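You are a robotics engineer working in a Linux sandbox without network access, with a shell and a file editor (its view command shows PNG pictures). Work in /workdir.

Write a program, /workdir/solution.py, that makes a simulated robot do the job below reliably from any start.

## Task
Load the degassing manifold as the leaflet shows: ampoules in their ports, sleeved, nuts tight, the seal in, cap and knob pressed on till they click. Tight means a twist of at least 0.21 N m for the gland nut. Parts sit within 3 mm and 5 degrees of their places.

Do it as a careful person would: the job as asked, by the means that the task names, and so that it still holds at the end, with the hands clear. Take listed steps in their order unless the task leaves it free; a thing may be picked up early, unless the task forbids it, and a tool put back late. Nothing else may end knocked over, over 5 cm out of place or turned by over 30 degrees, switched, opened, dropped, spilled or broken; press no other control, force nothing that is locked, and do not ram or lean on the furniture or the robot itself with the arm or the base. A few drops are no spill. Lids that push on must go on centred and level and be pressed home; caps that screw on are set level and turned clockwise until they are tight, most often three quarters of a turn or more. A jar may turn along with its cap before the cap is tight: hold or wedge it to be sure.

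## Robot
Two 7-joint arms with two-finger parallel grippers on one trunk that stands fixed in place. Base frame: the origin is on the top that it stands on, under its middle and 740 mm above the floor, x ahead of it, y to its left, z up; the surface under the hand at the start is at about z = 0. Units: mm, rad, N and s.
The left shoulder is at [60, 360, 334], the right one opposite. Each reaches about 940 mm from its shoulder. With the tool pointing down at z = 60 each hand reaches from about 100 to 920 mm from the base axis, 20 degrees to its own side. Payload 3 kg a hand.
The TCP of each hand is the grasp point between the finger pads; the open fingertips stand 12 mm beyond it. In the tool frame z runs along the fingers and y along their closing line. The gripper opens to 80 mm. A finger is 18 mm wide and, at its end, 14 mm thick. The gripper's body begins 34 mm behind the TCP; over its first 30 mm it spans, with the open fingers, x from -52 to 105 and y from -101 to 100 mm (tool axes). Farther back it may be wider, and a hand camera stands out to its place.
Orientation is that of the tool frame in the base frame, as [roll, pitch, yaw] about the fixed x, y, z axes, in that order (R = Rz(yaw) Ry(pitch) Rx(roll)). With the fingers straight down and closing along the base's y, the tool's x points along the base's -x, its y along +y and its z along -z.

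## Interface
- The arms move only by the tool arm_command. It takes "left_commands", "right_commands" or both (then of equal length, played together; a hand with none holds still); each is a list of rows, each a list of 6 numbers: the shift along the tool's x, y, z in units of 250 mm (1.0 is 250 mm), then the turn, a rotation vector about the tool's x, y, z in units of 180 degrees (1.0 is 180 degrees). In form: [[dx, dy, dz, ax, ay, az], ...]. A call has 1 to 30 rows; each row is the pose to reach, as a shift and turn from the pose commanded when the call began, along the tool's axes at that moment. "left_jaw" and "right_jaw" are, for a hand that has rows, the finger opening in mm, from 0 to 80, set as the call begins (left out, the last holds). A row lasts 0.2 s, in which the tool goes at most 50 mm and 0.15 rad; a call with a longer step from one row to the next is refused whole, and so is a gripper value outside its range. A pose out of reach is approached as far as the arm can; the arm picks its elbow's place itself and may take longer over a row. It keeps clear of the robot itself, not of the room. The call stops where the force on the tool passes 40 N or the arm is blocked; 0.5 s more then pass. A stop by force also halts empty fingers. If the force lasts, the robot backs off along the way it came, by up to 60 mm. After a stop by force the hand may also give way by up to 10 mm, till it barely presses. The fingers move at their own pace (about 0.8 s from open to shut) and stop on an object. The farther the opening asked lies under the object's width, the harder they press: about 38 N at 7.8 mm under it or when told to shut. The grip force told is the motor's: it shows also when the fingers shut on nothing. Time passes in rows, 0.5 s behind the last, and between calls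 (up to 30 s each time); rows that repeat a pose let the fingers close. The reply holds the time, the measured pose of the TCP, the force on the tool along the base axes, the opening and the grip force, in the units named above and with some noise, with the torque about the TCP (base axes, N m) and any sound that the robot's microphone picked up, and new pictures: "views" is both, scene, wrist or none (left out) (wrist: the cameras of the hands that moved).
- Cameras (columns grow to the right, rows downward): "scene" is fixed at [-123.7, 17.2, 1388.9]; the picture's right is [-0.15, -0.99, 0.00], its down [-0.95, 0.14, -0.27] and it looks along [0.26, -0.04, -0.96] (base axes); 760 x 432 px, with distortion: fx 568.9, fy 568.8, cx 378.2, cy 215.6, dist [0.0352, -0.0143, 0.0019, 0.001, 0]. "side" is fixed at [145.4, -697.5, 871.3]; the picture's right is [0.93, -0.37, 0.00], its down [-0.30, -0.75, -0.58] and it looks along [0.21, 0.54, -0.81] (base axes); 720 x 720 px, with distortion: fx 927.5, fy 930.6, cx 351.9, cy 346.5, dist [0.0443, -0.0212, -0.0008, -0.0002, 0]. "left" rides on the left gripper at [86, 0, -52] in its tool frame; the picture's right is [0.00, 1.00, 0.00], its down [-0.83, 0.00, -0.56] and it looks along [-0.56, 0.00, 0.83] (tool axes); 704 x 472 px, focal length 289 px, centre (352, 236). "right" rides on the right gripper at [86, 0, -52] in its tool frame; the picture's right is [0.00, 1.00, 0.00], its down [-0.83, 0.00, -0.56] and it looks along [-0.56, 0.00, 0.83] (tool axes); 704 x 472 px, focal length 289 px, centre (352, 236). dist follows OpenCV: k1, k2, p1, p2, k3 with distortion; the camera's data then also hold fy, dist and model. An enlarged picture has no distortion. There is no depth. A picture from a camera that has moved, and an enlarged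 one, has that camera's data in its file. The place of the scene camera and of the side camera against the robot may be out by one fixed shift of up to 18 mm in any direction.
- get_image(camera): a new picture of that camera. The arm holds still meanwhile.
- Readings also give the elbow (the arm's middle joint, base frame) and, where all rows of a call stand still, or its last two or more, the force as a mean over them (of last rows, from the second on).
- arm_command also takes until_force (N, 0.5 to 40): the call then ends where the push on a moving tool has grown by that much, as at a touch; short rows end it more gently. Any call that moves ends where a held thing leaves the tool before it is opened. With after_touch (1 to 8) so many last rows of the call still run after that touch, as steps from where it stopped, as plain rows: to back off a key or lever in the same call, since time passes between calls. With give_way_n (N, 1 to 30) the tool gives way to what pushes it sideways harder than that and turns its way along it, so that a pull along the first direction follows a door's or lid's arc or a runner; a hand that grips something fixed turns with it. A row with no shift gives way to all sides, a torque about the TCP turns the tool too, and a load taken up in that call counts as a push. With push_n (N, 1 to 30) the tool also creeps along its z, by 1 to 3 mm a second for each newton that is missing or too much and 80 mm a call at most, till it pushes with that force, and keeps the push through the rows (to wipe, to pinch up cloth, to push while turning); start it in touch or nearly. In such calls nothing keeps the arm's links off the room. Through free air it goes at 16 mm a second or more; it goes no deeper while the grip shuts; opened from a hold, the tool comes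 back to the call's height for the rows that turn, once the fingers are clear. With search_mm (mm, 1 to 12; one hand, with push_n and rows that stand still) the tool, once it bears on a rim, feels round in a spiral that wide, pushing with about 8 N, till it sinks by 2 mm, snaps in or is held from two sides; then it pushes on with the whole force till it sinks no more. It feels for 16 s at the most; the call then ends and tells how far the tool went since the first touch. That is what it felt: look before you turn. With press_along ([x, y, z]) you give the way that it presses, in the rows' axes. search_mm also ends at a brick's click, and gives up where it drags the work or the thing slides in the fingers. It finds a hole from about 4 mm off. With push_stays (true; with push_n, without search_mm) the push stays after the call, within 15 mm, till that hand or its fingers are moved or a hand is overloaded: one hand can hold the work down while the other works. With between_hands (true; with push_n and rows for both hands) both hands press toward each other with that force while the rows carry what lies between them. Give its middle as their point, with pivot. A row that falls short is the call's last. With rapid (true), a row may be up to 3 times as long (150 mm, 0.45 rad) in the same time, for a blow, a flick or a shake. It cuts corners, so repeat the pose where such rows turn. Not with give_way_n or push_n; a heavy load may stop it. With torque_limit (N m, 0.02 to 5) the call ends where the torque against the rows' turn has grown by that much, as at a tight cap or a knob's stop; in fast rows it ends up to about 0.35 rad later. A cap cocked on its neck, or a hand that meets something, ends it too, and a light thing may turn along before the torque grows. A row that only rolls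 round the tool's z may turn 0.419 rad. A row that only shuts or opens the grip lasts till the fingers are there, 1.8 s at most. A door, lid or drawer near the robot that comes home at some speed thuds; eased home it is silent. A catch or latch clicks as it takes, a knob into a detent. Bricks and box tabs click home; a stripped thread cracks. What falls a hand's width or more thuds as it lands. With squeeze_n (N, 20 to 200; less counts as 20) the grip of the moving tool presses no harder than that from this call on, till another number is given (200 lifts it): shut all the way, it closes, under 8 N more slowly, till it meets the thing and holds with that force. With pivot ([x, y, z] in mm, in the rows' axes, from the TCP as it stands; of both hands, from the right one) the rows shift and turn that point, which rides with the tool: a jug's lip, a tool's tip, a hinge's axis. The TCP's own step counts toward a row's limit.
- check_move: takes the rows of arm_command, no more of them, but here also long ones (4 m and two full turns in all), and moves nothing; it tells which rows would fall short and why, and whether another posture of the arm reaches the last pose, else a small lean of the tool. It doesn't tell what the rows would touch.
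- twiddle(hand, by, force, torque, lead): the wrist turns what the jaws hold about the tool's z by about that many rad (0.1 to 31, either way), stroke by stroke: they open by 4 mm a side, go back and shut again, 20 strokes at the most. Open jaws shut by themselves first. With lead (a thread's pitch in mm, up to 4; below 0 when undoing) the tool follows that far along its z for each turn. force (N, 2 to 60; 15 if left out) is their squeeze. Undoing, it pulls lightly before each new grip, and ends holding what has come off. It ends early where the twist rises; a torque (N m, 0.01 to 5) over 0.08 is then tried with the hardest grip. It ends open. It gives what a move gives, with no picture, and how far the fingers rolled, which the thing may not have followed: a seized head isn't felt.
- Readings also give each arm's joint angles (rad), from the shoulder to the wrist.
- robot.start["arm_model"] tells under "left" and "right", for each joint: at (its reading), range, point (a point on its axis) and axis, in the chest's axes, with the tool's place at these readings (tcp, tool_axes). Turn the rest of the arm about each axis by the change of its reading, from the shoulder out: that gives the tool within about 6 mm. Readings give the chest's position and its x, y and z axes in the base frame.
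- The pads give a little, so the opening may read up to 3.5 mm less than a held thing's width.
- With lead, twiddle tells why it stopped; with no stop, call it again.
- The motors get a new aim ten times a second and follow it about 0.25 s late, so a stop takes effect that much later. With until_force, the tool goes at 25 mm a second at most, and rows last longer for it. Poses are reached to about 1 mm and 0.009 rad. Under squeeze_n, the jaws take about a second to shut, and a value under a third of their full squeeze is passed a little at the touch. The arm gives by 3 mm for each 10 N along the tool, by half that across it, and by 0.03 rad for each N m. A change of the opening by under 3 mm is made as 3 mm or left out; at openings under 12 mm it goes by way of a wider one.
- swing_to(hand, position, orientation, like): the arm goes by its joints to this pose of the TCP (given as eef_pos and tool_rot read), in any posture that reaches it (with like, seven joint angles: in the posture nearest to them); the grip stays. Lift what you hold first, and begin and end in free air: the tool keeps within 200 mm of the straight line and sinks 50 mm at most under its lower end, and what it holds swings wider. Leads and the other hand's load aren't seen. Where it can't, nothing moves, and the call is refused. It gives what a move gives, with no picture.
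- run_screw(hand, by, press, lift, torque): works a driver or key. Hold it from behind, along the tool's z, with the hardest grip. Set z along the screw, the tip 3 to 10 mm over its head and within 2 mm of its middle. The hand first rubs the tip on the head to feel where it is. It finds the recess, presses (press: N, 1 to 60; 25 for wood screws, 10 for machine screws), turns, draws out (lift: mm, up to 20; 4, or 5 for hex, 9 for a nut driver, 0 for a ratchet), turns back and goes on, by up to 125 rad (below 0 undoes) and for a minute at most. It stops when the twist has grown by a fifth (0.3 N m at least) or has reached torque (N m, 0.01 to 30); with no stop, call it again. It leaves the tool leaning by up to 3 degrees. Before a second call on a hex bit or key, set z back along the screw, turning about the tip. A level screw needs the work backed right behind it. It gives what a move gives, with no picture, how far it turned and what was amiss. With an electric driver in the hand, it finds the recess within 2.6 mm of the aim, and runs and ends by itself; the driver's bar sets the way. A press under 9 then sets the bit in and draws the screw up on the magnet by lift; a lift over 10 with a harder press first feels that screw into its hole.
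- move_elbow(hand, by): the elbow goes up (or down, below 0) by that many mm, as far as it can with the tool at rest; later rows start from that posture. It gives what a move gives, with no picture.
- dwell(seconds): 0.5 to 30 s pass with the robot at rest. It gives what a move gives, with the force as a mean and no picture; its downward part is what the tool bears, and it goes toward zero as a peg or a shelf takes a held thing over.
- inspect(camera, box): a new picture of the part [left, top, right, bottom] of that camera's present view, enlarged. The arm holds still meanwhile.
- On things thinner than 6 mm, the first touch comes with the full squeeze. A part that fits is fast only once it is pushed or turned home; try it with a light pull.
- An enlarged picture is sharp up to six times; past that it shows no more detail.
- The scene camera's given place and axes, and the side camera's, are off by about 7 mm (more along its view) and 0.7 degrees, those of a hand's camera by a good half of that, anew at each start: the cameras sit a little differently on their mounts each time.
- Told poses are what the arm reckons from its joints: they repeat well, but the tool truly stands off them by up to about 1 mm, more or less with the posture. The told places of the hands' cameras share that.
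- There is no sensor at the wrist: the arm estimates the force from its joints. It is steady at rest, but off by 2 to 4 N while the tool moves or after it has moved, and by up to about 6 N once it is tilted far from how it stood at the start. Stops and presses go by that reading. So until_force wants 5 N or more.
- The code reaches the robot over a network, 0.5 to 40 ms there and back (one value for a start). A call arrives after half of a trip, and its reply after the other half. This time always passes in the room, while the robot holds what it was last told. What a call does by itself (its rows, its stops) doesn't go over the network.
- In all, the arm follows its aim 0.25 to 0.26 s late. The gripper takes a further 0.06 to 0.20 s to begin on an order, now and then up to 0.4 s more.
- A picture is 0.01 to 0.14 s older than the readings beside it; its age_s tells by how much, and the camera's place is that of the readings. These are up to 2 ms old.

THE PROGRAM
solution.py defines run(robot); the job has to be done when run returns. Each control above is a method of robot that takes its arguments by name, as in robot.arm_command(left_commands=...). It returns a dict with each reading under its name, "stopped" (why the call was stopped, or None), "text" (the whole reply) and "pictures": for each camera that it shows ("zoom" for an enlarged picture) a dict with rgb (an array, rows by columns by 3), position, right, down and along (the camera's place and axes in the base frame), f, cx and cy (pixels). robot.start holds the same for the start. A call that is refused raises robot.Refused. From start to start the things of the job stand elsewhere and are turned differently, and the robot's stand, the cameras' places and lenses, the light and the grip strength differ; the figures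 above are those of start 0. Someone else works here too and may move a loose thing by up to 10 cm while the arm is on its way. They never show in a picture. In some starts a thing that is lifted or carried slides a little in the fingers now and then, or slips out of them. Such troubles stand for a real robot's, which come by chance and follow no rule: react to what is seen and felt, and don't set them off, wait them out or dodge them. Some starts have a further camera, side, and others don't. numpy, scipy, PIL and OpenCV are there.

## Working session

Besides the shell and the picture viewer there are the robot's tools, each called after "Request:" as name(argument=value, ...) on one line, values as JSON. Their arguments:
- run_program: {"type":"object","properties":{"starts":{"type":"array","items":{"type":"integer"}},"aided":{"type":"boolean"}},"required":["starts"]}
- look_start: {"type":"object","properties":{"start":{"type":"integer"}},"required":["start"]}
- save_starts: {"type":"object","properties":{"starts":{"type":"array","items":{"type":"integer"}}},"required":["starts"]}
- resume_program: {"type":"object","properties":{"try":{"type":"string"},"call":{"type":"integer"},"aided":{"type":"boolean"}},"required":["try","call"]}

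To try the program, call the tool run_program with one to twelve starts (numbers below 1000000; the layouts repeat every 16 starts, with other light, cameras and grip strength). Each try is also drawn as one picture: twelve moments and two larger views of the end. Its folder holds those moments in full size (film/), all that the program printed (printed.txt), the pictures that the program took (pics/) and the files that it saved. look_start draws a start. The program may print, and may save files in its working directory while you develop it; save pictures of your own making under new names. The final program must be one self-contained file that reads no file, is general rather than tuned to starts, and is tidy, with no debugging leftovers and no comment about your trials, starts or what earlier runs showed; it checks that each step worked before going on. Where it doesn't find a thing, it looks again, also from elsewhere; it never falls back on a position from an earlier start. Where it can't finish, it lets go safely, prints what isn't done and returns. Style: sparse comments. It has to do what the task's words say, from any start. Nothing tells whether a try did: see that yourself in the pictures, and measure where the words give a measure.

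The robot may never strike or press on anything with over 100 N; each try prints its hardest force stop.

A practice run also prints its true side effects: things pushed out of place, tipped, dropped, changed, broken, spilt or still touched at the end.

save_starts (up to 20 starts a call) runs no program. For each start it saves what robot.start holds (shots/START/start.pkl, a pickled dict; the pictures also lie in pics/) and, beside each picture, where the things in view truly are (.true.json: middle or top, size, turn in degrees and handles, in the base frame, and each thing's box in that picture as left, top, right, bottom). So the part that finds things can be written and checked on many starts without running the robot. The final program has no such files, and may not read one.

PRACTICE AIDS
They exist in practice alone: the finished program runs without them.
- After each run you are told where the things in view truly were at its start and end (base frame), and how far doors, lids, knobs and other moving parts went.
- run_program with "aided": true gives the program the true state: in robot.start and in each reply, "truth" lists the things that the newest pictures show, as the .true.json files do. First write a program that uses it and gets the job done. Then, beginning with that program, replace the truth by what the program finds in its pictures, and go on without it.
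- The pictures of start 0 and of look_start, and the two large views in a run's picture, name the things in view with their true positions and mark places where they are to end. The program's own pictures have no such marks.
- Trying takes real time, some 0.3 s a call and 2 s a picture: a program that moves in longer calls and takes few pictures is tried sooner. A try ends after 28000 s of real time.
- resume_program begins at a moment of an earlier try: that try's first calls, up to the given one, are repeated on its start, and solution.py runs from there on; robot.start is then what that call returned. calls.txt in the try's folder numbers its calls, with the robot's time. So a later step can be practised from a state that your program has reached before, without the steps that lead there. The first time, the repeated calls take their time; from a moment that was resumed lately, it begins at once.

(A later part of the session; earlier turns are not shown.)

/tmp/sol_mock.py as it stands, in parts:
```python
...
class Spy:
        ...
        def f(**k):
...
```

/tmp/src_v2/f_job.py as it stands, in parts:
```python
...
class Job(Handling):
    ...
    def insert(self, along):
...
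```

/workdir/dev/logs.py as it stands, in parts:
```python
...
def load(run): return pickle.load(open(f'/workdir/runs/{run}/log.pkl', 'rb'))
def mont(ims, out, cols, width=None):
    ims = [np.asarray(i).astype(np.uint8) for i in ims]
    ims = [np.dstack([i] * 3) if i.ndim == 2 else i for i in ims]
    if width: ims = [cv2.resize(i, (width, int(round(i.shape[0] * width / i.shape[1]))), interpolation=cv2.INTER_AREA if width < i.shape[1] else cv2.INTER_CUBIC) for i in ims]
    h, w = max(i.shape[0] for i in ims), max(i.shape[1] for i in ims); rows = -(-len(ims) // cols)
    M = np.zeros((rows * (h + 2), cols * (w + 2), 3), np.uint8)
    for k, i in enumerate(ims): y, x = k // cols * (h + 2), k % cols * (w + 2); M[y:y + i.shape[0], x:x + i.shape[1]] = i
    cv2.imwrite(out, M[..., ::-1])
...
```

```bash
cd /workdir && awk '$1>=555 && $1<=640' runs/024_start39/out.txt | cut -c1-220 | head -60; for s in 44 47; do grep -A14 "== load knob orange -155 0" runs/024_start$s/out.txt | cut -c1-200 | tail -9;  grep -A14 "== load knob orange -155 1" runs/024_start$s/out.txt | cut -c1-200; done
```

```text
557 787.7 picked <orange knob [-0.2 -0.  16. ] [ 0.  0. -1.]> 29.2
558 789.6   swing True left [ 292. -243.  238.] [ 1.2   0.39 -0.    1.79  0.    0.97 -0.89]
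559 791.4   swing True left [ 335. -355.  108.] [ 1.2   0.97 -0.    1.15  0.    1.02 -0.89]
562 793.5 aim <orange knob [-0.2  0.1 16. ] [ 0.  0. -1.]> [ 0.58  0.22 -0.31] [-0.17  0.08 -0.05]
564 797.9 seated [-0.07 -0.62 54.65] [-4.1  5.9 14.8] False
567 801.9   swing True left [ 335. -355.  108.] [ 1.2   0.97 -0.    1.15  0.    1.02 -0.89]
572 811.1 thumb 0.5999999999999943 [-4.9 10.5 22.1] False
576 814.6 verify 0.7722469936974852
576 814.6 MISHAP load 0 the knob does not click
576 814.6 == load knob orange -155 1 cpu 42.7
577 815.6   swing True left [ 335. -355.  108.] [ 1.2   0.97 -0.    1.15  0.    1.02 -0.89]
582 825.0 thumb 0.5 [-5.3 12.4 21.1] False
586 828.4 verify 0.7708371160409848
586 828.4 MISHAP load 1 the knob does not click
586 828.4 == load knob orange -155 2 cpu 43.1
587 829.3   swing True left [ 335. -355.  108.] [ 1.2   0.97 -0.    1.15  0.    1.02 -0.89]
592 838.7 thumb 0.5999999999999943 [-5.2 11.4 20.9] False
596 842.1 verify 0.7716116359177918
596 842.1 MISHAP load 2 the knob does not click
596 842.1 == load knob orange -155 3 cpu 43.4
597 843.0   swing True left [ 335. -355.  108.] [ 1.2   0.97 -0.    1.15  0.    1.02 -0.89]
602 852.5 thumb 0.5 [-4.5 11.5 20.3] False
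606 855.8 verify 0.7711761692469999
606 855.8 MISHAP load 3 the knob does not click
606 855.8 == load knob orange -155 4 cpu 43.8
607 856.8   swing True left [ 335. -355.  108.] [ 1.2   0.97 -0.    1.15  0.    1.02 -0.89]
612 866.2 thumb 0.5 [-5.1 11.3 21.6] False
616 869.6 verify 0.7701732238174814
616 869.6 MISHAP load 4 the knob does not click
616 869.6 == load knob orange -155 5 cpu 44.2
617 870.5   swing True left [ 335. -355.  108.] [ 1.2   0.97 -0.    1.15  0.    1.02 -0.89]
622 879.9 thumb 0.5 [-6.  11.4 22.4] False
626 883.5 verify 0.7715425843996784
626 883.5 MISHAP load 5 the knob does not click
626 883.5 == load knob orange -155 6 cpu 44.5
627 884.4   swing True left [ 335. -355.  108.] [ 1.2   0.97 -0.    1.15  0.    1.02 -0.89]
632 893.9 arm_command ['heard: snap']
632 893.9 thumb -0.20000000000000284 [-6.1 13.5 21.8] True
636 897.4 verify 0.7752661198544569
637 899.7   swing True left [ 427. -107.  329.] [ 0.78  0.15  0.13  1.89 -0.04  1.11 -0.12]
638 901.9   swing True left [370. 330. 550.] [ 0.1  -0.72 -0.    2.16 -0.    1.7   0.1 ]
562 817.8   swing True right [336.  45. 108.] [ 0.97  0.24 -0.    2.43  0.    0.47 -1.12]
565 819.9 aim <orange knob [-0.2 -0.1 16.2] [-0. -0. -1.]> [ 0.28 -0.15 -0.16] [ 0.12 -0.32 -0.15]
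566 821.9 seated [ 0.32 -0.02 64.35] [0.8 0.6 0.7] False
566 821.9 MISHAP load 0 the knob did not go home
567 823.0 == load knob orange -155 1 cpu 53.6
568 824.7   swing True right [336.  45. 108.] [ 0.97  0.24 -0.    2.43  0.    0.47 -0.6 ]
571 826.8 aim <orange knob [-0.  -0.2 16.1] [-0. -0. -1.]> [-0.1  -0.09 -0.46] [-0.09  0.03  0.24]
573 831.5 arm_command ['heard: snap']
573 831.5 seated [ 0.11  0.33 53.84] [ 1.2  0.6 -0.6] True
567 823.0 == load knob orange -155 1 cpu 53.6
568 824.7   swing True right [336.  45. 108.] [ 0.97  0.24 -0.    2.43  0.    0.47 -0.6 ]
571 826.8 aim <orange knob [-0.  -0.2 16.1] [-0. -0. -1.]> [-0.1  -0.09 -0.46] [-0.09  0.03  0.24]
573 831.5 arm_command ['heard: snap']
573 831.5 seated [ 0.11  0.33 53.84] [ 1.2  0.6 -0.6] True
576 833.6 verify 0.8646853168793684
577 836.1   swing True right [ 370. -330.  550.] [ 0.1  -0.72 -0.    2.16  0.    1.7   0.1 ]
END
475 659.0   swing True right [336. -56. 108.] [ 0.83  0.08  0.    2.69 -0.    0.37 -1.26]
478 661.0 aim <orange knob [-0.3  0.2 16.4] [ 0. -0. -1.]> [-0.47  0.39 -0.34] [-0.   -0.33  0.42]
479 662.9 seated [ 0.1   0.17 64.02] [0.1 0.8 2.5] False
479 662.9 MISHAP load 0 the knob did not go home
480 664.0 == load knob orange -155 1 cpu 26.0
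481 665.5   swing True right [336. -56. 108.] [ 0.83  0.08  0.    2.69 -0.    0.37 -0.74]
484 667.5 aim <orange knob [-0.4  0.1 16.5] [ 0. -0. -1.]> [-0.39  0.84 -0.35] [-0.49 -0.4   0.05]
486 672.3 arm_command ['heard: snap']
486 672.3 seated [-0.19 -0.2  53.55] [-1.1  1.4 -1.3] True
480 664.0 == load knob orange -155 1 cpu 26.0
481 665.5   swing True right [336. -56. 108.] [ 0.83  0.08  0.    2.69 -0.    0.37 -0.74]
484 667.5 aim <orange knob [-0.4  0.1 16.5] [ 0. -0. -1.]> [-0.39  0.84 -0.35] [-0.49 -0.4   0.05]
486 672.3 arm_command ['heard: snap']
486 672.3 seated [-0.19 -0.2  53.55] [-1.1  1.4 -1.3] True
489 674.4 verify 0.9165719995600451
490 677.0   swing True right [ 370. -330.  550.] [ 0.1  -0.72  0.    2.16 -0.    1.7   0.1 ]
END
```

```bash
cd /workdir && cat dev/logs.py; sed -n 1,60p dev/mock.py; grep -E "^(28[3-9]|51[3-7]) " runs/024_start40/out.txt | grep "swing True"
```

```text
import pickle, numpy as np, cv2
def load(run): return pickle.load(open(f'/workdir/runs/{run}/log.pkl', 'rb'))
def mont(ims, out, cols, width=None):
    ims = [np.asarray(i).astype(np.uint8) for i in ims]
    ims = [np.dstack([i] * 3) if i.ndim == 2 else i for i in ims]
    if width: ims = [cv2.resize(i, (width, int(round(i.shape[0] * width / i.shape[1]))), interpolation=cv2.INTER_AREA if width < i.shape[1] else cv2.INTER_CUBIC) for i in ims]
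    h, w = max(i.shape[0] for i in ims), max(i.shape[1] for i in ims); rows = -(-len(ims) // cols)
    M = np.zeros((rows * (h + 2), cols * (w + 2), 3), np.uint8)
    for k, i in enumerate(ims): y, x = k // cols * (h + 2), k % cols * (w + 2); M[y:y + i.shape[0], x:x + i.shape[1]] = i
    cv2.imwrite(out, M[..., ::-1])
RUNS = [f'015_start{s}' for s in (0, 3, 8, 12)] + [f'019_start{s}' for s in (17, 18, 20, 21, 22, 23, 25, 26, 28, 29, 30, 31)]
import runpy, types, sys
sys.path.insert(0, '/workdir/tmp')
np.set_printoptions(precision=2, suppress=True, linewidth=200)
def code():
    import glob
    G = {}; exec(compile(''.join(open(f).read() for f in sorted(glob.glob('/workdir/src/[a-z]_*.py'))), 'sol', 'exec'), G); return {k: v for k, v in G.items() if not k.startswith('__')}
MS = {0:(286,-50),1:(286,150),2:(236,150),3:(336,0),4:(336,0),8:(336,0),11:(336,0),13:(336,0),5:(336,150),6:(336,-100),7:(336,-200),14:(336,-200),9:(286,250),10:(236,200),12:(336,200),15:(336,100)}
def true_m(run): return np.r_[MS[int(run.split('start')[1]) % 16], 0.0]
def fake(e, cast, mount=None): return types.SimpleNamespace(pose=e['pose'], width=e['width'], cast=cast, mount=np.zeros(6) if mount is None else mount, side=e['side'])
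def draw(view, pts, scale=2, im=None, col=(0, 255, 0)):
    if im is None: im = cv2.resize(np.clip(view.rgb, 0, 255).astype(np.uint8), None, fx=scale, fy=scale, interpolation=cv2.INTER_CUBIC)
    for p in (view.project(pts[:, :3]) + 0.5) * scale - 0.5:
        if abs(p).max() < 1e4: cv2.circle(im, tuple(np.int32(np.round(p * 8))), 6, col, -1, cv2.LINE_AA, 3)
    return im
NAMES = {'ampoule': 'ampoule', 'seal sleeve': 'sleeve', 'gland nut': 'nut', 'port seal': 'seal', 'port cap': 'cap', 'vent knob': 'knob'}
def kind_of(t): return next((v for k, v in NAMES.items() if t['name'].endswith(k)), None)
def fitted(L, i, G):
    """Parts on the manifold at log entry i, from the steps done."""
    steps = list(dict.fromkeys(e['step'] for e in L[:i + 1] if e['step']))[:-1]; M = L[i]['manifold']
    return [G['Part'](k, c or G['KINDS'][k].colour, G['placed']([0, a, 46.5 if k == 'nut' else G['KINDS'][k].seat], M), G['UP']) for k, a, c in steps]
"""Kinematic mock with perfect sight. usage: mock.py mode starts...; mode: n plain, t random troubles"""
import sys,os,pickle,copy,time,numpy as np,types
sys.path.insert(0,'/workdir/tmp'); sys.path.insert(0,'/workdir/dev'); from truth import truth
from logs import kind_of,MS
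from scipy.spatial.transform import Rotation as Rot
class Refused(Exception): pass
def make(n,mode):
    G={}; exec(compile(open(os.environ.get('SOL','/workdir/solution.py')).read(),'solution.py','exec'),G); g=types.SimpleNamespace(**G); UP=g.UP; rng=np.random.default_rng(n); TT=truth(n%16)
    P=[g.Part(kind_of(t),g.KINDS[kind_of(t)].colour or t['name'].split()[0],np.r_[t['centre'][:2],0.],UP) for t in TT if kind_of(t)]
    M=np.r_[MS[n%16],0.]; L=next(t for t in TT if 'leaflet' in t['name']); yaw=np.radians(L['yaw']+90)
    world=g.Bench(); world.manifold,world.rack,world.leaflet=M,M+[120,0,0],np.r_[g.placed([-96,0,0],[*L['centre'][:2],yaw])[:2],yaw]; world.loose=P
    def drop(p,around,spread,keep):
        for _ in range(500):
            a=rng.uniform(0,6.28); spot=around*[1,1,0]+rng.uniform(.3,1)*spread*np.array([np.cos(a),np.sin(a),0])
            if g.gap(world.things()+[g.Prism(0,0,99,50),g.Prism(-16,360,99,0,84,98),g.Prism(-16,-360,99,0,84,98)],spot[None]+3*UP)>g.KINDS[p.kind].radius+keep and spot[0]>60: break
        return p.resting(spot)
    class Mock:
        def __init__(s):
            s.Refused=Refused; s.start=pickle.load(open(f'/workdir/shots/{n%16}/start.pkl','rb'))
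            s.arms={h:g.Arm(s.start,h) for h in('left','right')}; s.t=0; s.held={}; s.events=[]
        def reply(s,stopped=None,text=''):
            r=dict(stopped=stopped,text=text,time=round(s.t,1))
            for h,a in s.arms.items():
                r[h+'_eef_pos']=a.pose[0].tolist(); r[h+'_tool_rot']=Rot.from_matrix(a.pose[1]).as_euler('xyz').tolist(); r[h+'_joint angles']=a.q.tolist()
                r[h+'_gripper_width']=a.width; r[h+'_ft_force']=[0,0,0]
            return r
        def dwell(s,seconds): return s.reply()
        def swing_to(s,hand,position,orientation,like):
            a=s.arms[hand]; s.t+=1+1.3*abs(a.q-like).max(); old=a.pose[0]; a.q=np.array(like); a.pose=np.array(position),Rot.from_euler('xyz',orientation).as_matrix()
            if mode=='t' and hand in s.held and s.held[hand].kind!='ampoule' and rng.random()<.08:
                p=s.held.pop(hand); a.width=0; b=rng.uniform(0,6.28); k=rng.random()
                p=g.replace(p,axis=UP if k<.2 or p.kind=='seal' else -UP if k<.45 else np.array([np.cos(b),np.sin(b),0]))
                world.loose.append(drop(p,(old+position)/2,80,3)); s.events.append(('drop',world.loose[-1])); return s.reply('left the tool','left the tool')
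            near=[p for p in world.loose if p.kind!='ampoule' and np.linalg.norm(p.middle-position)<80]
            if mode=='t' and near and hand not in s.held and rng.random()<.1:
                world.loose.remove(near[0]); world.loose.append(drop(near[0],near[0].middle,100,10)); s.events.append(('move',world.loose[-1]))
            return s.reply()
        def arm_command(s,**k):
            h='left' if 'left_commands' in k else 'right'; a=s.arms[h]; rows=np.array(k[h+'_commands']); assert len(rows)<=30
            d=np.diff(np.vstack([np.zeros(6),rows]),axis=0); assert np.linalg.norm(d[:,:3],axis=1).max()*250<=50.01,'step'
            assert np.linalg.norm(d[:,3:],axis=1).max()*np.pi<=(0.419 if not abs(d[:,:5]).any() else 0.15),'turn'
            p,R=a.pose; s.t+=0.5+0.2*len(rows)
            if h+'_jaw' in k:
                old=a.width; a.width=k[h+'_jaw']; assert 0<=a.width<=80
                if h in s.held:
                    t=s.held.pop(h).moved(p,R); (world.fitted if t.middle[2]>40 else world.loose).append(t if t.middle[2]>40 else t.resting(t.middle*[1,1,0]))
                if a.width==0:
                    for t in world.loose+world.fitted:
                        m=(t.middle-p)@R
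                        if (abs(m)<[11,old/2,19]).all() and (t in world.loose or t.kind=='nut'):
                            (world.loose if t in world.loose else world.fitted).remove(t); t=t.moved(-p).moved(0,R.T); s.held[h]=t.moved(-t.middle*[0,1,0]); a.width=t.width(np.array([0,1,0])); break
            for r in rows:
                pose=p+R@r[:3]*250,R@Rot.from_rotvec(r[3:]*np.pi).as_matrix()
                q,ok=a.solve(pose[0][None],pose[1][None],a.q[None],8)
                if not ok[0] or a.freedom(q[0])<0: return s.reply(None,'out of reach')
                if a.width==80 and pose[0][2]<40 and abs(pose[0][2]-a.pose[0][2])<.1:
                    world.loose=[t.moved(pose[0]-a.pose[0]) if np.linalg.norm(t.middle[:2]-a.pose[0][:2])<32 else t for t in world.loose]
                a.q=q[0]; a.pose=pose
            if 'torque_limit' in k: return s.reply('torque')
            return s.reply(None,'snap' if k.get('until_force',0) in(22,32) else '')
283 374.9   swing True left [220. -92. 143.] [ 1.18  0.13  0.05  2.47 -0.02  0.55 -0.72]
284 376.2   swing True left [337.  31. 148.] [ 0.87  0.   -0.    2.63 -0.    0.51 -0.7 ]
514 715.5   swing True left [337. 155. 101.] [ 0.64 -0.04 -0.    2.9  -0.    0.28 -0.41]
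```

```bash
cd /workdir && cat src/c_view.py
```

```text
# Hue and its spread in degrees, and the least saturation.
HUES = {"blue": (215, 22, 0.3), "green": (140, 35, 0.25), "yellow": (47, 14, 0.3), "brass": (46, 18, 0.2),
        "orange": (19, 13, 0.35), "red": (355, 16, 0.35), "brown": (5, 24, 0.16)}


def ramp(value, low, high):
    return np.clip((value - low) / (high - low), 0, 1)


def colour_cast(picture):
    """The colour that white things have in a picture of the whole bench."""
    pixels = np.reshape(picture["rgb"], (-1, 3)).astype(float)
    pixels = pixels[pixels.max(1) < 250]
    white = np.median(pixels[pixels.min(1) > np.percentile(pixels.min(1), 85)], axis=0)
    return white / white.mean()


class View:
    """A hand camera's picture, and where it was taken from."""

    def __init__(self, picture, arm):
        raw = np.asarray(picture["rgb"], np.float32)
        self.rgb = cv2.GaussianBlur(np.float32(np.minimum(raw / arm.cast, 255 / arm.cast.max())), (0, 0), 0.7)
        self.glare = np.float32(raw.min(2) > 222)
        self.f, self.centre = picture["f"], np.array([picture["cx"], picture["cy"]]) - 0.5
        self.arm, self.tool, self.opening = arm, arm.pose, arm.width
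        self.correct(arm.mount)
        self.clear = cv2.erode(1 - self.cover(self.fingers(), 1), np.ones((5, 5)), borderValue=0)
        self.maps = {}

    def correct(self, mount):
        """Takes in the camera's error on its mount: a shift and a turn."""
        tcp, axes = self.tool
        self.position = tcp + axes @ (CAMERA_PLACE + mount[:3])
        self.axes = spin(mount[3:]) @ CAMERA_AXES @ axes.T

    def depth(self, points):
        return (points - self.position) @ self.axes[2]

    def scale(self, points):
        """Pixels to a millimetre."""
        return self.f / np.maximum(self.depth(points), 30)

    def shows_well(self, points):
        steepness = unit(self.position - points)[..., 2]
        return (self.scale(points) * steepness > 0.55) & (steepness > 0.45) & (self.read(self.clear, self.project(points)) > 0.9)

    def project(self, points):
        local = (points - self.position) @ self.axes.T
        return self.f * local[..., :2] / np.maximum(local[..., 2:], 1) + self.centre

    def read(self, image, pixels):
        """The image's values between its pixels; zero outside."""
        flat = np.clip(pixels.reshape(-1, 2), -9, 9999).astype(np.float32)
        padded = np.resize(flat, (len(flat) // 1000 + 1, 1000, 2))
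        values = cv2.remap(image, padded, None, cv2.INTER_LINEAR).reshape(-1, *image.shape[2:])
        return values[:len(flat)].reshape(pixels.shape[:-1] + image.shape[2:])

    def colour(self, name):
        """How much each pixel looks that colour, from 0 to 1."""
        if name not in self.maps:
            hue, saturation, value = cv2.split(cv2.cvtColor(self.rgb, cv2.COLOR_RGB2HSV))
            saturation = saturation * value / (value + 15)
            if name == "white":
                self.maps[name] = ramp(value / np.percentile(value, 97), 0.4, 0.6) * ramp(saturation, 0.35, 0.25)
            else:
                middle, spread, least = HUES[name]
                off = abs((hue - middle + 180) % 360 - 180)
                self.maps[name] = ramp(off, spread + 4, spread - 4) * ramp(saturation, least - 0.05, least + 0.1)
        return np.float32(self.maps[name])

    def cover(self, solids, margin=0):
        """The part of the picture that convex solids, given by their corners, take up."""
        mask = np.zeros(self.rgb.shape[:2], np.uint8)
        for corners in solids:
            depth = self.depth(corners)
            ahead, behind = corners[depth > 20], corners[depth <= 20]
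            share = (20 - self.depth(behind)) / (self.depth(ahead)[:, None] - self.depth(behind))
            cut = behind + share[..., None] * (ahead[:, None] - behind)
            if len(ahead):
                pixels = self.project(np.vstack([ahead, cut.reshape(-1, 3)]))
                cv2.fillConvexPoly(mask, cv2.convexHull(np.int32(np.round(pixels))), 1)
        return cv2.dilate(mask, np.ones((2 * margin + 1,) * 2)).astype(np.float32)

    def fingers(self):
        half, (tcp, axes) = self.opening / 2, self.tool
        tip = grid([-9.5, 9.5], [half - 1, half + 15], [13, -10])
        root = np.vstack([tip[1::2], grid([-13, 13], [half + 8, half + 34], [-36])])
        solids = [part * [1, side, 1] for part in (tip, root) for side in (-1, 1)] + [grid([-28, 28], [-104, 104], [-33, -40])]
        return [corners @ axes.T + tcp for corners in solids]

    def hide(self, solids):
        self.clear = self.clear * (1 - self.cover(solids, 2))

    def unhidden(self, edges, solids=()):
        return edges[self.read(self.clear * (1 - self.cover(solids, 2)), self.project(edges[:, :3])) > 0.9]

    def across(self, edges):
        """Where edge points lie in the picture, and the direction across each edge there."""
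        pixels = self.project(edges[..., :3])
        along = unit(self.project(edges[..., :3] + 0.05 * edges[..., 3:]) - pixels + 1e-9)
        return pixels, along[..., ::-1] * [-1, 1]

    def slopes(self, colour):
        if ("slopes", colour) not in self.maps:
            tone = cv2.GaussianBlur(4 * self.colour(colour), (0, 0), 1) if colour else np.sqrt(self.rgb + 10)
            self.maps["slopes", colour] = [np.atleast_3d(cv2.Sobel(tone, -1, k, 1 - k, scale=1 / 8)) for k in (1, 0)]
        return self.maps["slopes", colour]

    def contrast(self, pixels, normals, colour=None):
        """How sharply the picture changes along the normals, beyond what it changes across them.

        With a colour, only edges count that lead out of that colour."""
        dx, dy = (self.read(slope, pixels) for slope in self.slopes(colour))
        nx, ny = normals[..., :1], normals[..., 1:]
        along = -(dx * nx + dy * ny)[..., 0] if colour else np.linalg.norm(dx * nx + dy * ny, axis=-1)
        return np.maximum(along - np.linalg.norm(dx * ny - dy * nx, axis=-1), 0)

    def edge_maps(self):
        """For each of eight directions, how clear an edge across it lies at or beside each pixel."""
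        if "edges" not in self.maps:
            dx, dy = self.slopes(None)
            xx, xy, yy = (dx * dx).sum(2), (dx * dy).sum(2), (dy * dy).sum(2)
            directions = np.float32(ring(1, 0, count=16)[:8])
            along = [abs(xx * c * c + 2 * xy * c * s + yy * s * s) ** 0.5 for c, s, _ in directions]
            self.maps["edges"] = np.zeros((8, *xx.shape), np.float32)
            for k, (c, s, _) in enumerate(directions):
                beside = [cv2.warpAffine(along[k], np.c_[np.eye(2), [side * c, side * s]], xx.shape[::-1]) for side in (-1, 1)]
                ridge = ramp(along[k] - along[k - 4], 0.15, 0.6) * (along[k] >= np.maximum(*beside))
                self.maps["edges"][k] = cv2.dilate(ridge, None)
        return self.maps["edges"]

    def support(self, edges, shifts):
        """For the edges shifted by each of the shifts: whether each point is on an edge (1), off (-1) or hidden (0)."""
        maps, normals = self.edge_maps(), self.across(edges)[1]
        direction = np.round(np.arctan2(normals[:, 1], normals[:, 0]) * 8 / np.pi).astype(int) % 8
        x, y = np.clip(np.round(self.project(edges[:, :3] + shifts[:, None])), 0, np.array(maps.shape[:0:-1]) - 1).astype(int).T
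        return ((2 * maps[direction[:, None], y, x] - 1) * self.clear[y, x]).T

    def nearest_edges(self, edges, reach, colour):
        """For each edge point, the clearest edge within reach (mm) of it: its pixel, normal and weight."""
        pixels, normals = self.across(edges)
        steps = np.linspace(-1, 1, 41)
        offsets = np.maximum(reach * self.scale(edges[:, :3]), 2)[:, None] * steps
        profile = self.contrast(pixels[:, None] + offsets[..., None] * normals[:, None], normals[:, None], colour)
        peak = (profile[:, 1:-1] >= profile[:, :-2]) & (profile[:, 1:-1] > profile[:, 2:])
        merit = peak * np.sqrt(profile[:, 1:-1]) * (1 - 0.6 * steps[1:-1] ** 2)
        best = merit.argmax(1) + 1
        near = np.exp(-((offsets - np.take_along_axis(offsets, best[:, None], 1)) / 0.8) ** 2) * profile ** 2 + 1e-12
        offset = (near * offsets).sum(1) / near.sum(1)
        return pixels + offset[:, None] * normals, normals, ramp(merit.max(1), 0.25, 0.8)


def fit_edges(views, model, values, prior, leeway, reaches, colour=None):
    """Adjusts values, which lie within about leeway of prior, until the edges model(view, values) are on edges in the views.

    Gives the values and the share of the edges that was found."""
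    values = np.array(values, float)
    for reach in reaches:
        found = [view.nearest_edges(model(view, values), reach, colour) for view in views]
        seen = np.concatenate([weight for _, _, weight in found])

        def misses(values):
            points = ((view, model(view, values)[:, :3]) for view in views)
            return np.concatenate([((view.project(p) - pixels) * normals).sum(1) * view.depth(p) / view.f
                                   for (view, p), (pixels, normals, _) in zip(points, found)])

        slopes = np.transpose([misses(values + 0.01 * step) - misses(values) for step in np.diag(leeway)]) / 0.01
        miss, change, noise = misses(values), np.zeros(len(values)), 0.3 * reach
        for _ in range(6):
            weight = seen / (noise ** 2 + (miss + slopes @ change) ** 2) / 10
            change = -np.linalg.solve(slopes.T * weight @ slopes + np.eye(len(values)),
                                      slopes.T @ (weight * miss) + (values - prior) / leeway)
        values = values + change * leeway
    return values, np.mean(seen * (abs(misses(values)) < 0.6))


def line(a, b, step=4):
    """Points along a straight edge, each with its direction."""
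    a, b = np.array(a, float), np.array(b, float)
    points = np.linspace(a, b, int(np.linalg.norm(b - a) / step) + 3)[1:-1]
    return np.c_[points, np.broadcast_to(unit(b - a), points.shape)]


def rim(radius, z, y=0.0, count=36):
    return np.c_[ring(radius, z, y, count), np.cross(UP, ring(1, 0, 0, count))]


def frame(half_x, half_y, z, step=4):
    corners = np.array([[-1, -1, 1], [1, -1, 1], [1, 1, 1], [-1, 1, 1], [-1, -1, 1]]) * [half_x, half_y, z]
    return np.vstack([line(a, b, step) for a, b in zip(corners, corners[1:])])


def moved(edges, axes, shift):
    return np.concatenate([edges[..., :3] @ axes.T + shift, edges[..., 3:] @ axes.T], -1)


def find_pattern(views, pattern, xs, ys, yaws):
    """The pose on the bench at which points lie best on (or, with a weight below 0, off) their colours, and how well."""
    images = {(view, colour): np.dstack([view.colour(colour) * view.clear, view.clear])
              for view in views for colour, _, _ in pattern}

    def fit(poses):
        turns, total = spin(np.outer(poses[:, 2], UP)).transpose(0, 2, 1), 0
        for colour, points, weight in pattern:
            points = points @ turns + (poses * [1, 1, 0])[:, None]
            on, seen = sum(view.read(images[view, colour], view.project(points)) for view in views).mean(1).T
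            total = total + weight * (on + 0.25 * (weight < 0)) / (seen + 0.25)
        return total

    poses = grid(xs, ys, yaws)
    for step in (5, 2):
        poses = poses[fit(poses).argmax()] + grid(*[np.arange(-3, 4) * step] * 3) * [1, 1, 0.006]
    scores = fit(poses)
    return poses[scores.argmax()], scores.max()
```

```bash
cd /workdir && cat > tmp/v45.py <<'EOF'
import sys; sys.path.insert(0,'/workdir/dev')
from logs import *
L=load('024_start45')
for e in L[:24]:
    print(e['n'],e['by'],e['side'],np.round(e['pose'][0]),[ (k,np.round(f[:2])) for k,c,f,a in e['loose'] if k=='sleeve'])
ims=[cv2.imdecode(e['pic']['rgb'],1) for e in L if e['by'] in('scan','<listcomp>','gaze')][:12]
mont(ims,'/tmp/m.png',3,560)
EOF
python3 tmp/v45.py
```

```text
13 calibrate right [362.  58. 150.] []
15 calibrate right [362.  58. 150.] []
17 calibrate right [362.  58. 150.] []
20 scan right [ 316. -100.  340.] []
21 scan right [ 316. -100.  340.] []
26 calibrate left [366. -60. 150.] []
28 calibrate left [366. -60. 150.] []
30 calibrate left [366. -60. 149.] []
33 scan left [397. 170. 340.] []
34 scan left [397. 170. 340.] []
37 gaze left [365. -27. 199.] [('sleeve', array([202., 149.])), ('sleeve', array([315., 251.])), ('sleeve', array([418., 128.]))]
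40 gaze left [364. -70. 199.] [('sleeve', array([202., 149.])), ('sleeve', array([315., 251.])), ('sleeve', array([419., 128.]))]
43 gaze left [420. -49. 199.] [('sleeve', array([202., 149.])), ('sleeve', array([315., 251.])), ('sleeve', array([420., 128.]))]
46 gaze left [349.  -3. 199.] [('sleeve', array([202., 149.])), ('sleeve', array([315., 251.])), ('sleeve', array([419., 129.]))]
49 gaze left [ 305. -101.  199.] [('sleeve', array([202., 149.])), ('sleeve', array([315., 251.])), ('sleeve', array([419., 128.]))]
52 gaze left [199. -75. 199.] [('sleeve', array([202., 149.])), ('sleeve', array([315., 251.])), ('sleeve', array([419., 128.]))]
55 gaze left [474. -67. 199.] [('sleeve', array([202., 149.])), ('sleeve', array([315., 251.])), ('sleeve', array([418., 128.]))]
58 approach left [456. -22. 100.] [('sleeve', array([202., 149.])), ('sleeve', array([315., 251.])), ('sleeve', array([419., 129.])), ('sleeve', array([451., -68.]))]
66 go_over left [337.  93. 125.] [('sleeve', array([202., 149.])), ('sleeve', array([315., 251.])), ('sleeve', array([419., 129.])), ('sleeve', array([451., -68.]))]
73 verify left [336.  92. 137.] [('sleeve', array([202., 149.])), ('sleeve', array([315., 251.])), ('sleeve', array([419., 129.])), ('sleeve', array([451., -68.]))]
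76 approach left [456.  62. 100.] [('sleeve', array([202., 149.])), ('sleeve', array([315., 251.])), ('sleeve', array([419., 129.])), ('sleeve', array([451., -68.]))]
85 go_over left [336.  31. 125.] [('sleeve', array([202., 149.])), ('sleeve', array([315., 251.])), ('sleeve', array([451., -68.])), ('sleeve', array([419., 129.]))]
92 verify left [336.  30. 137.] [('sleeve', array([202., 149.])), ('sleeve', array([315., 251.])), ('sleeve', array([451., -68.])), ('sleeve', array([419., 129.]))]
95 approach left [457. -63. 100.] [('sleeve', array([202., 149.])), ('sleeve', array([315., 251.])), ('sleeve', array([451., -68.])), ('sleeve', array([419., 129.]))]
```

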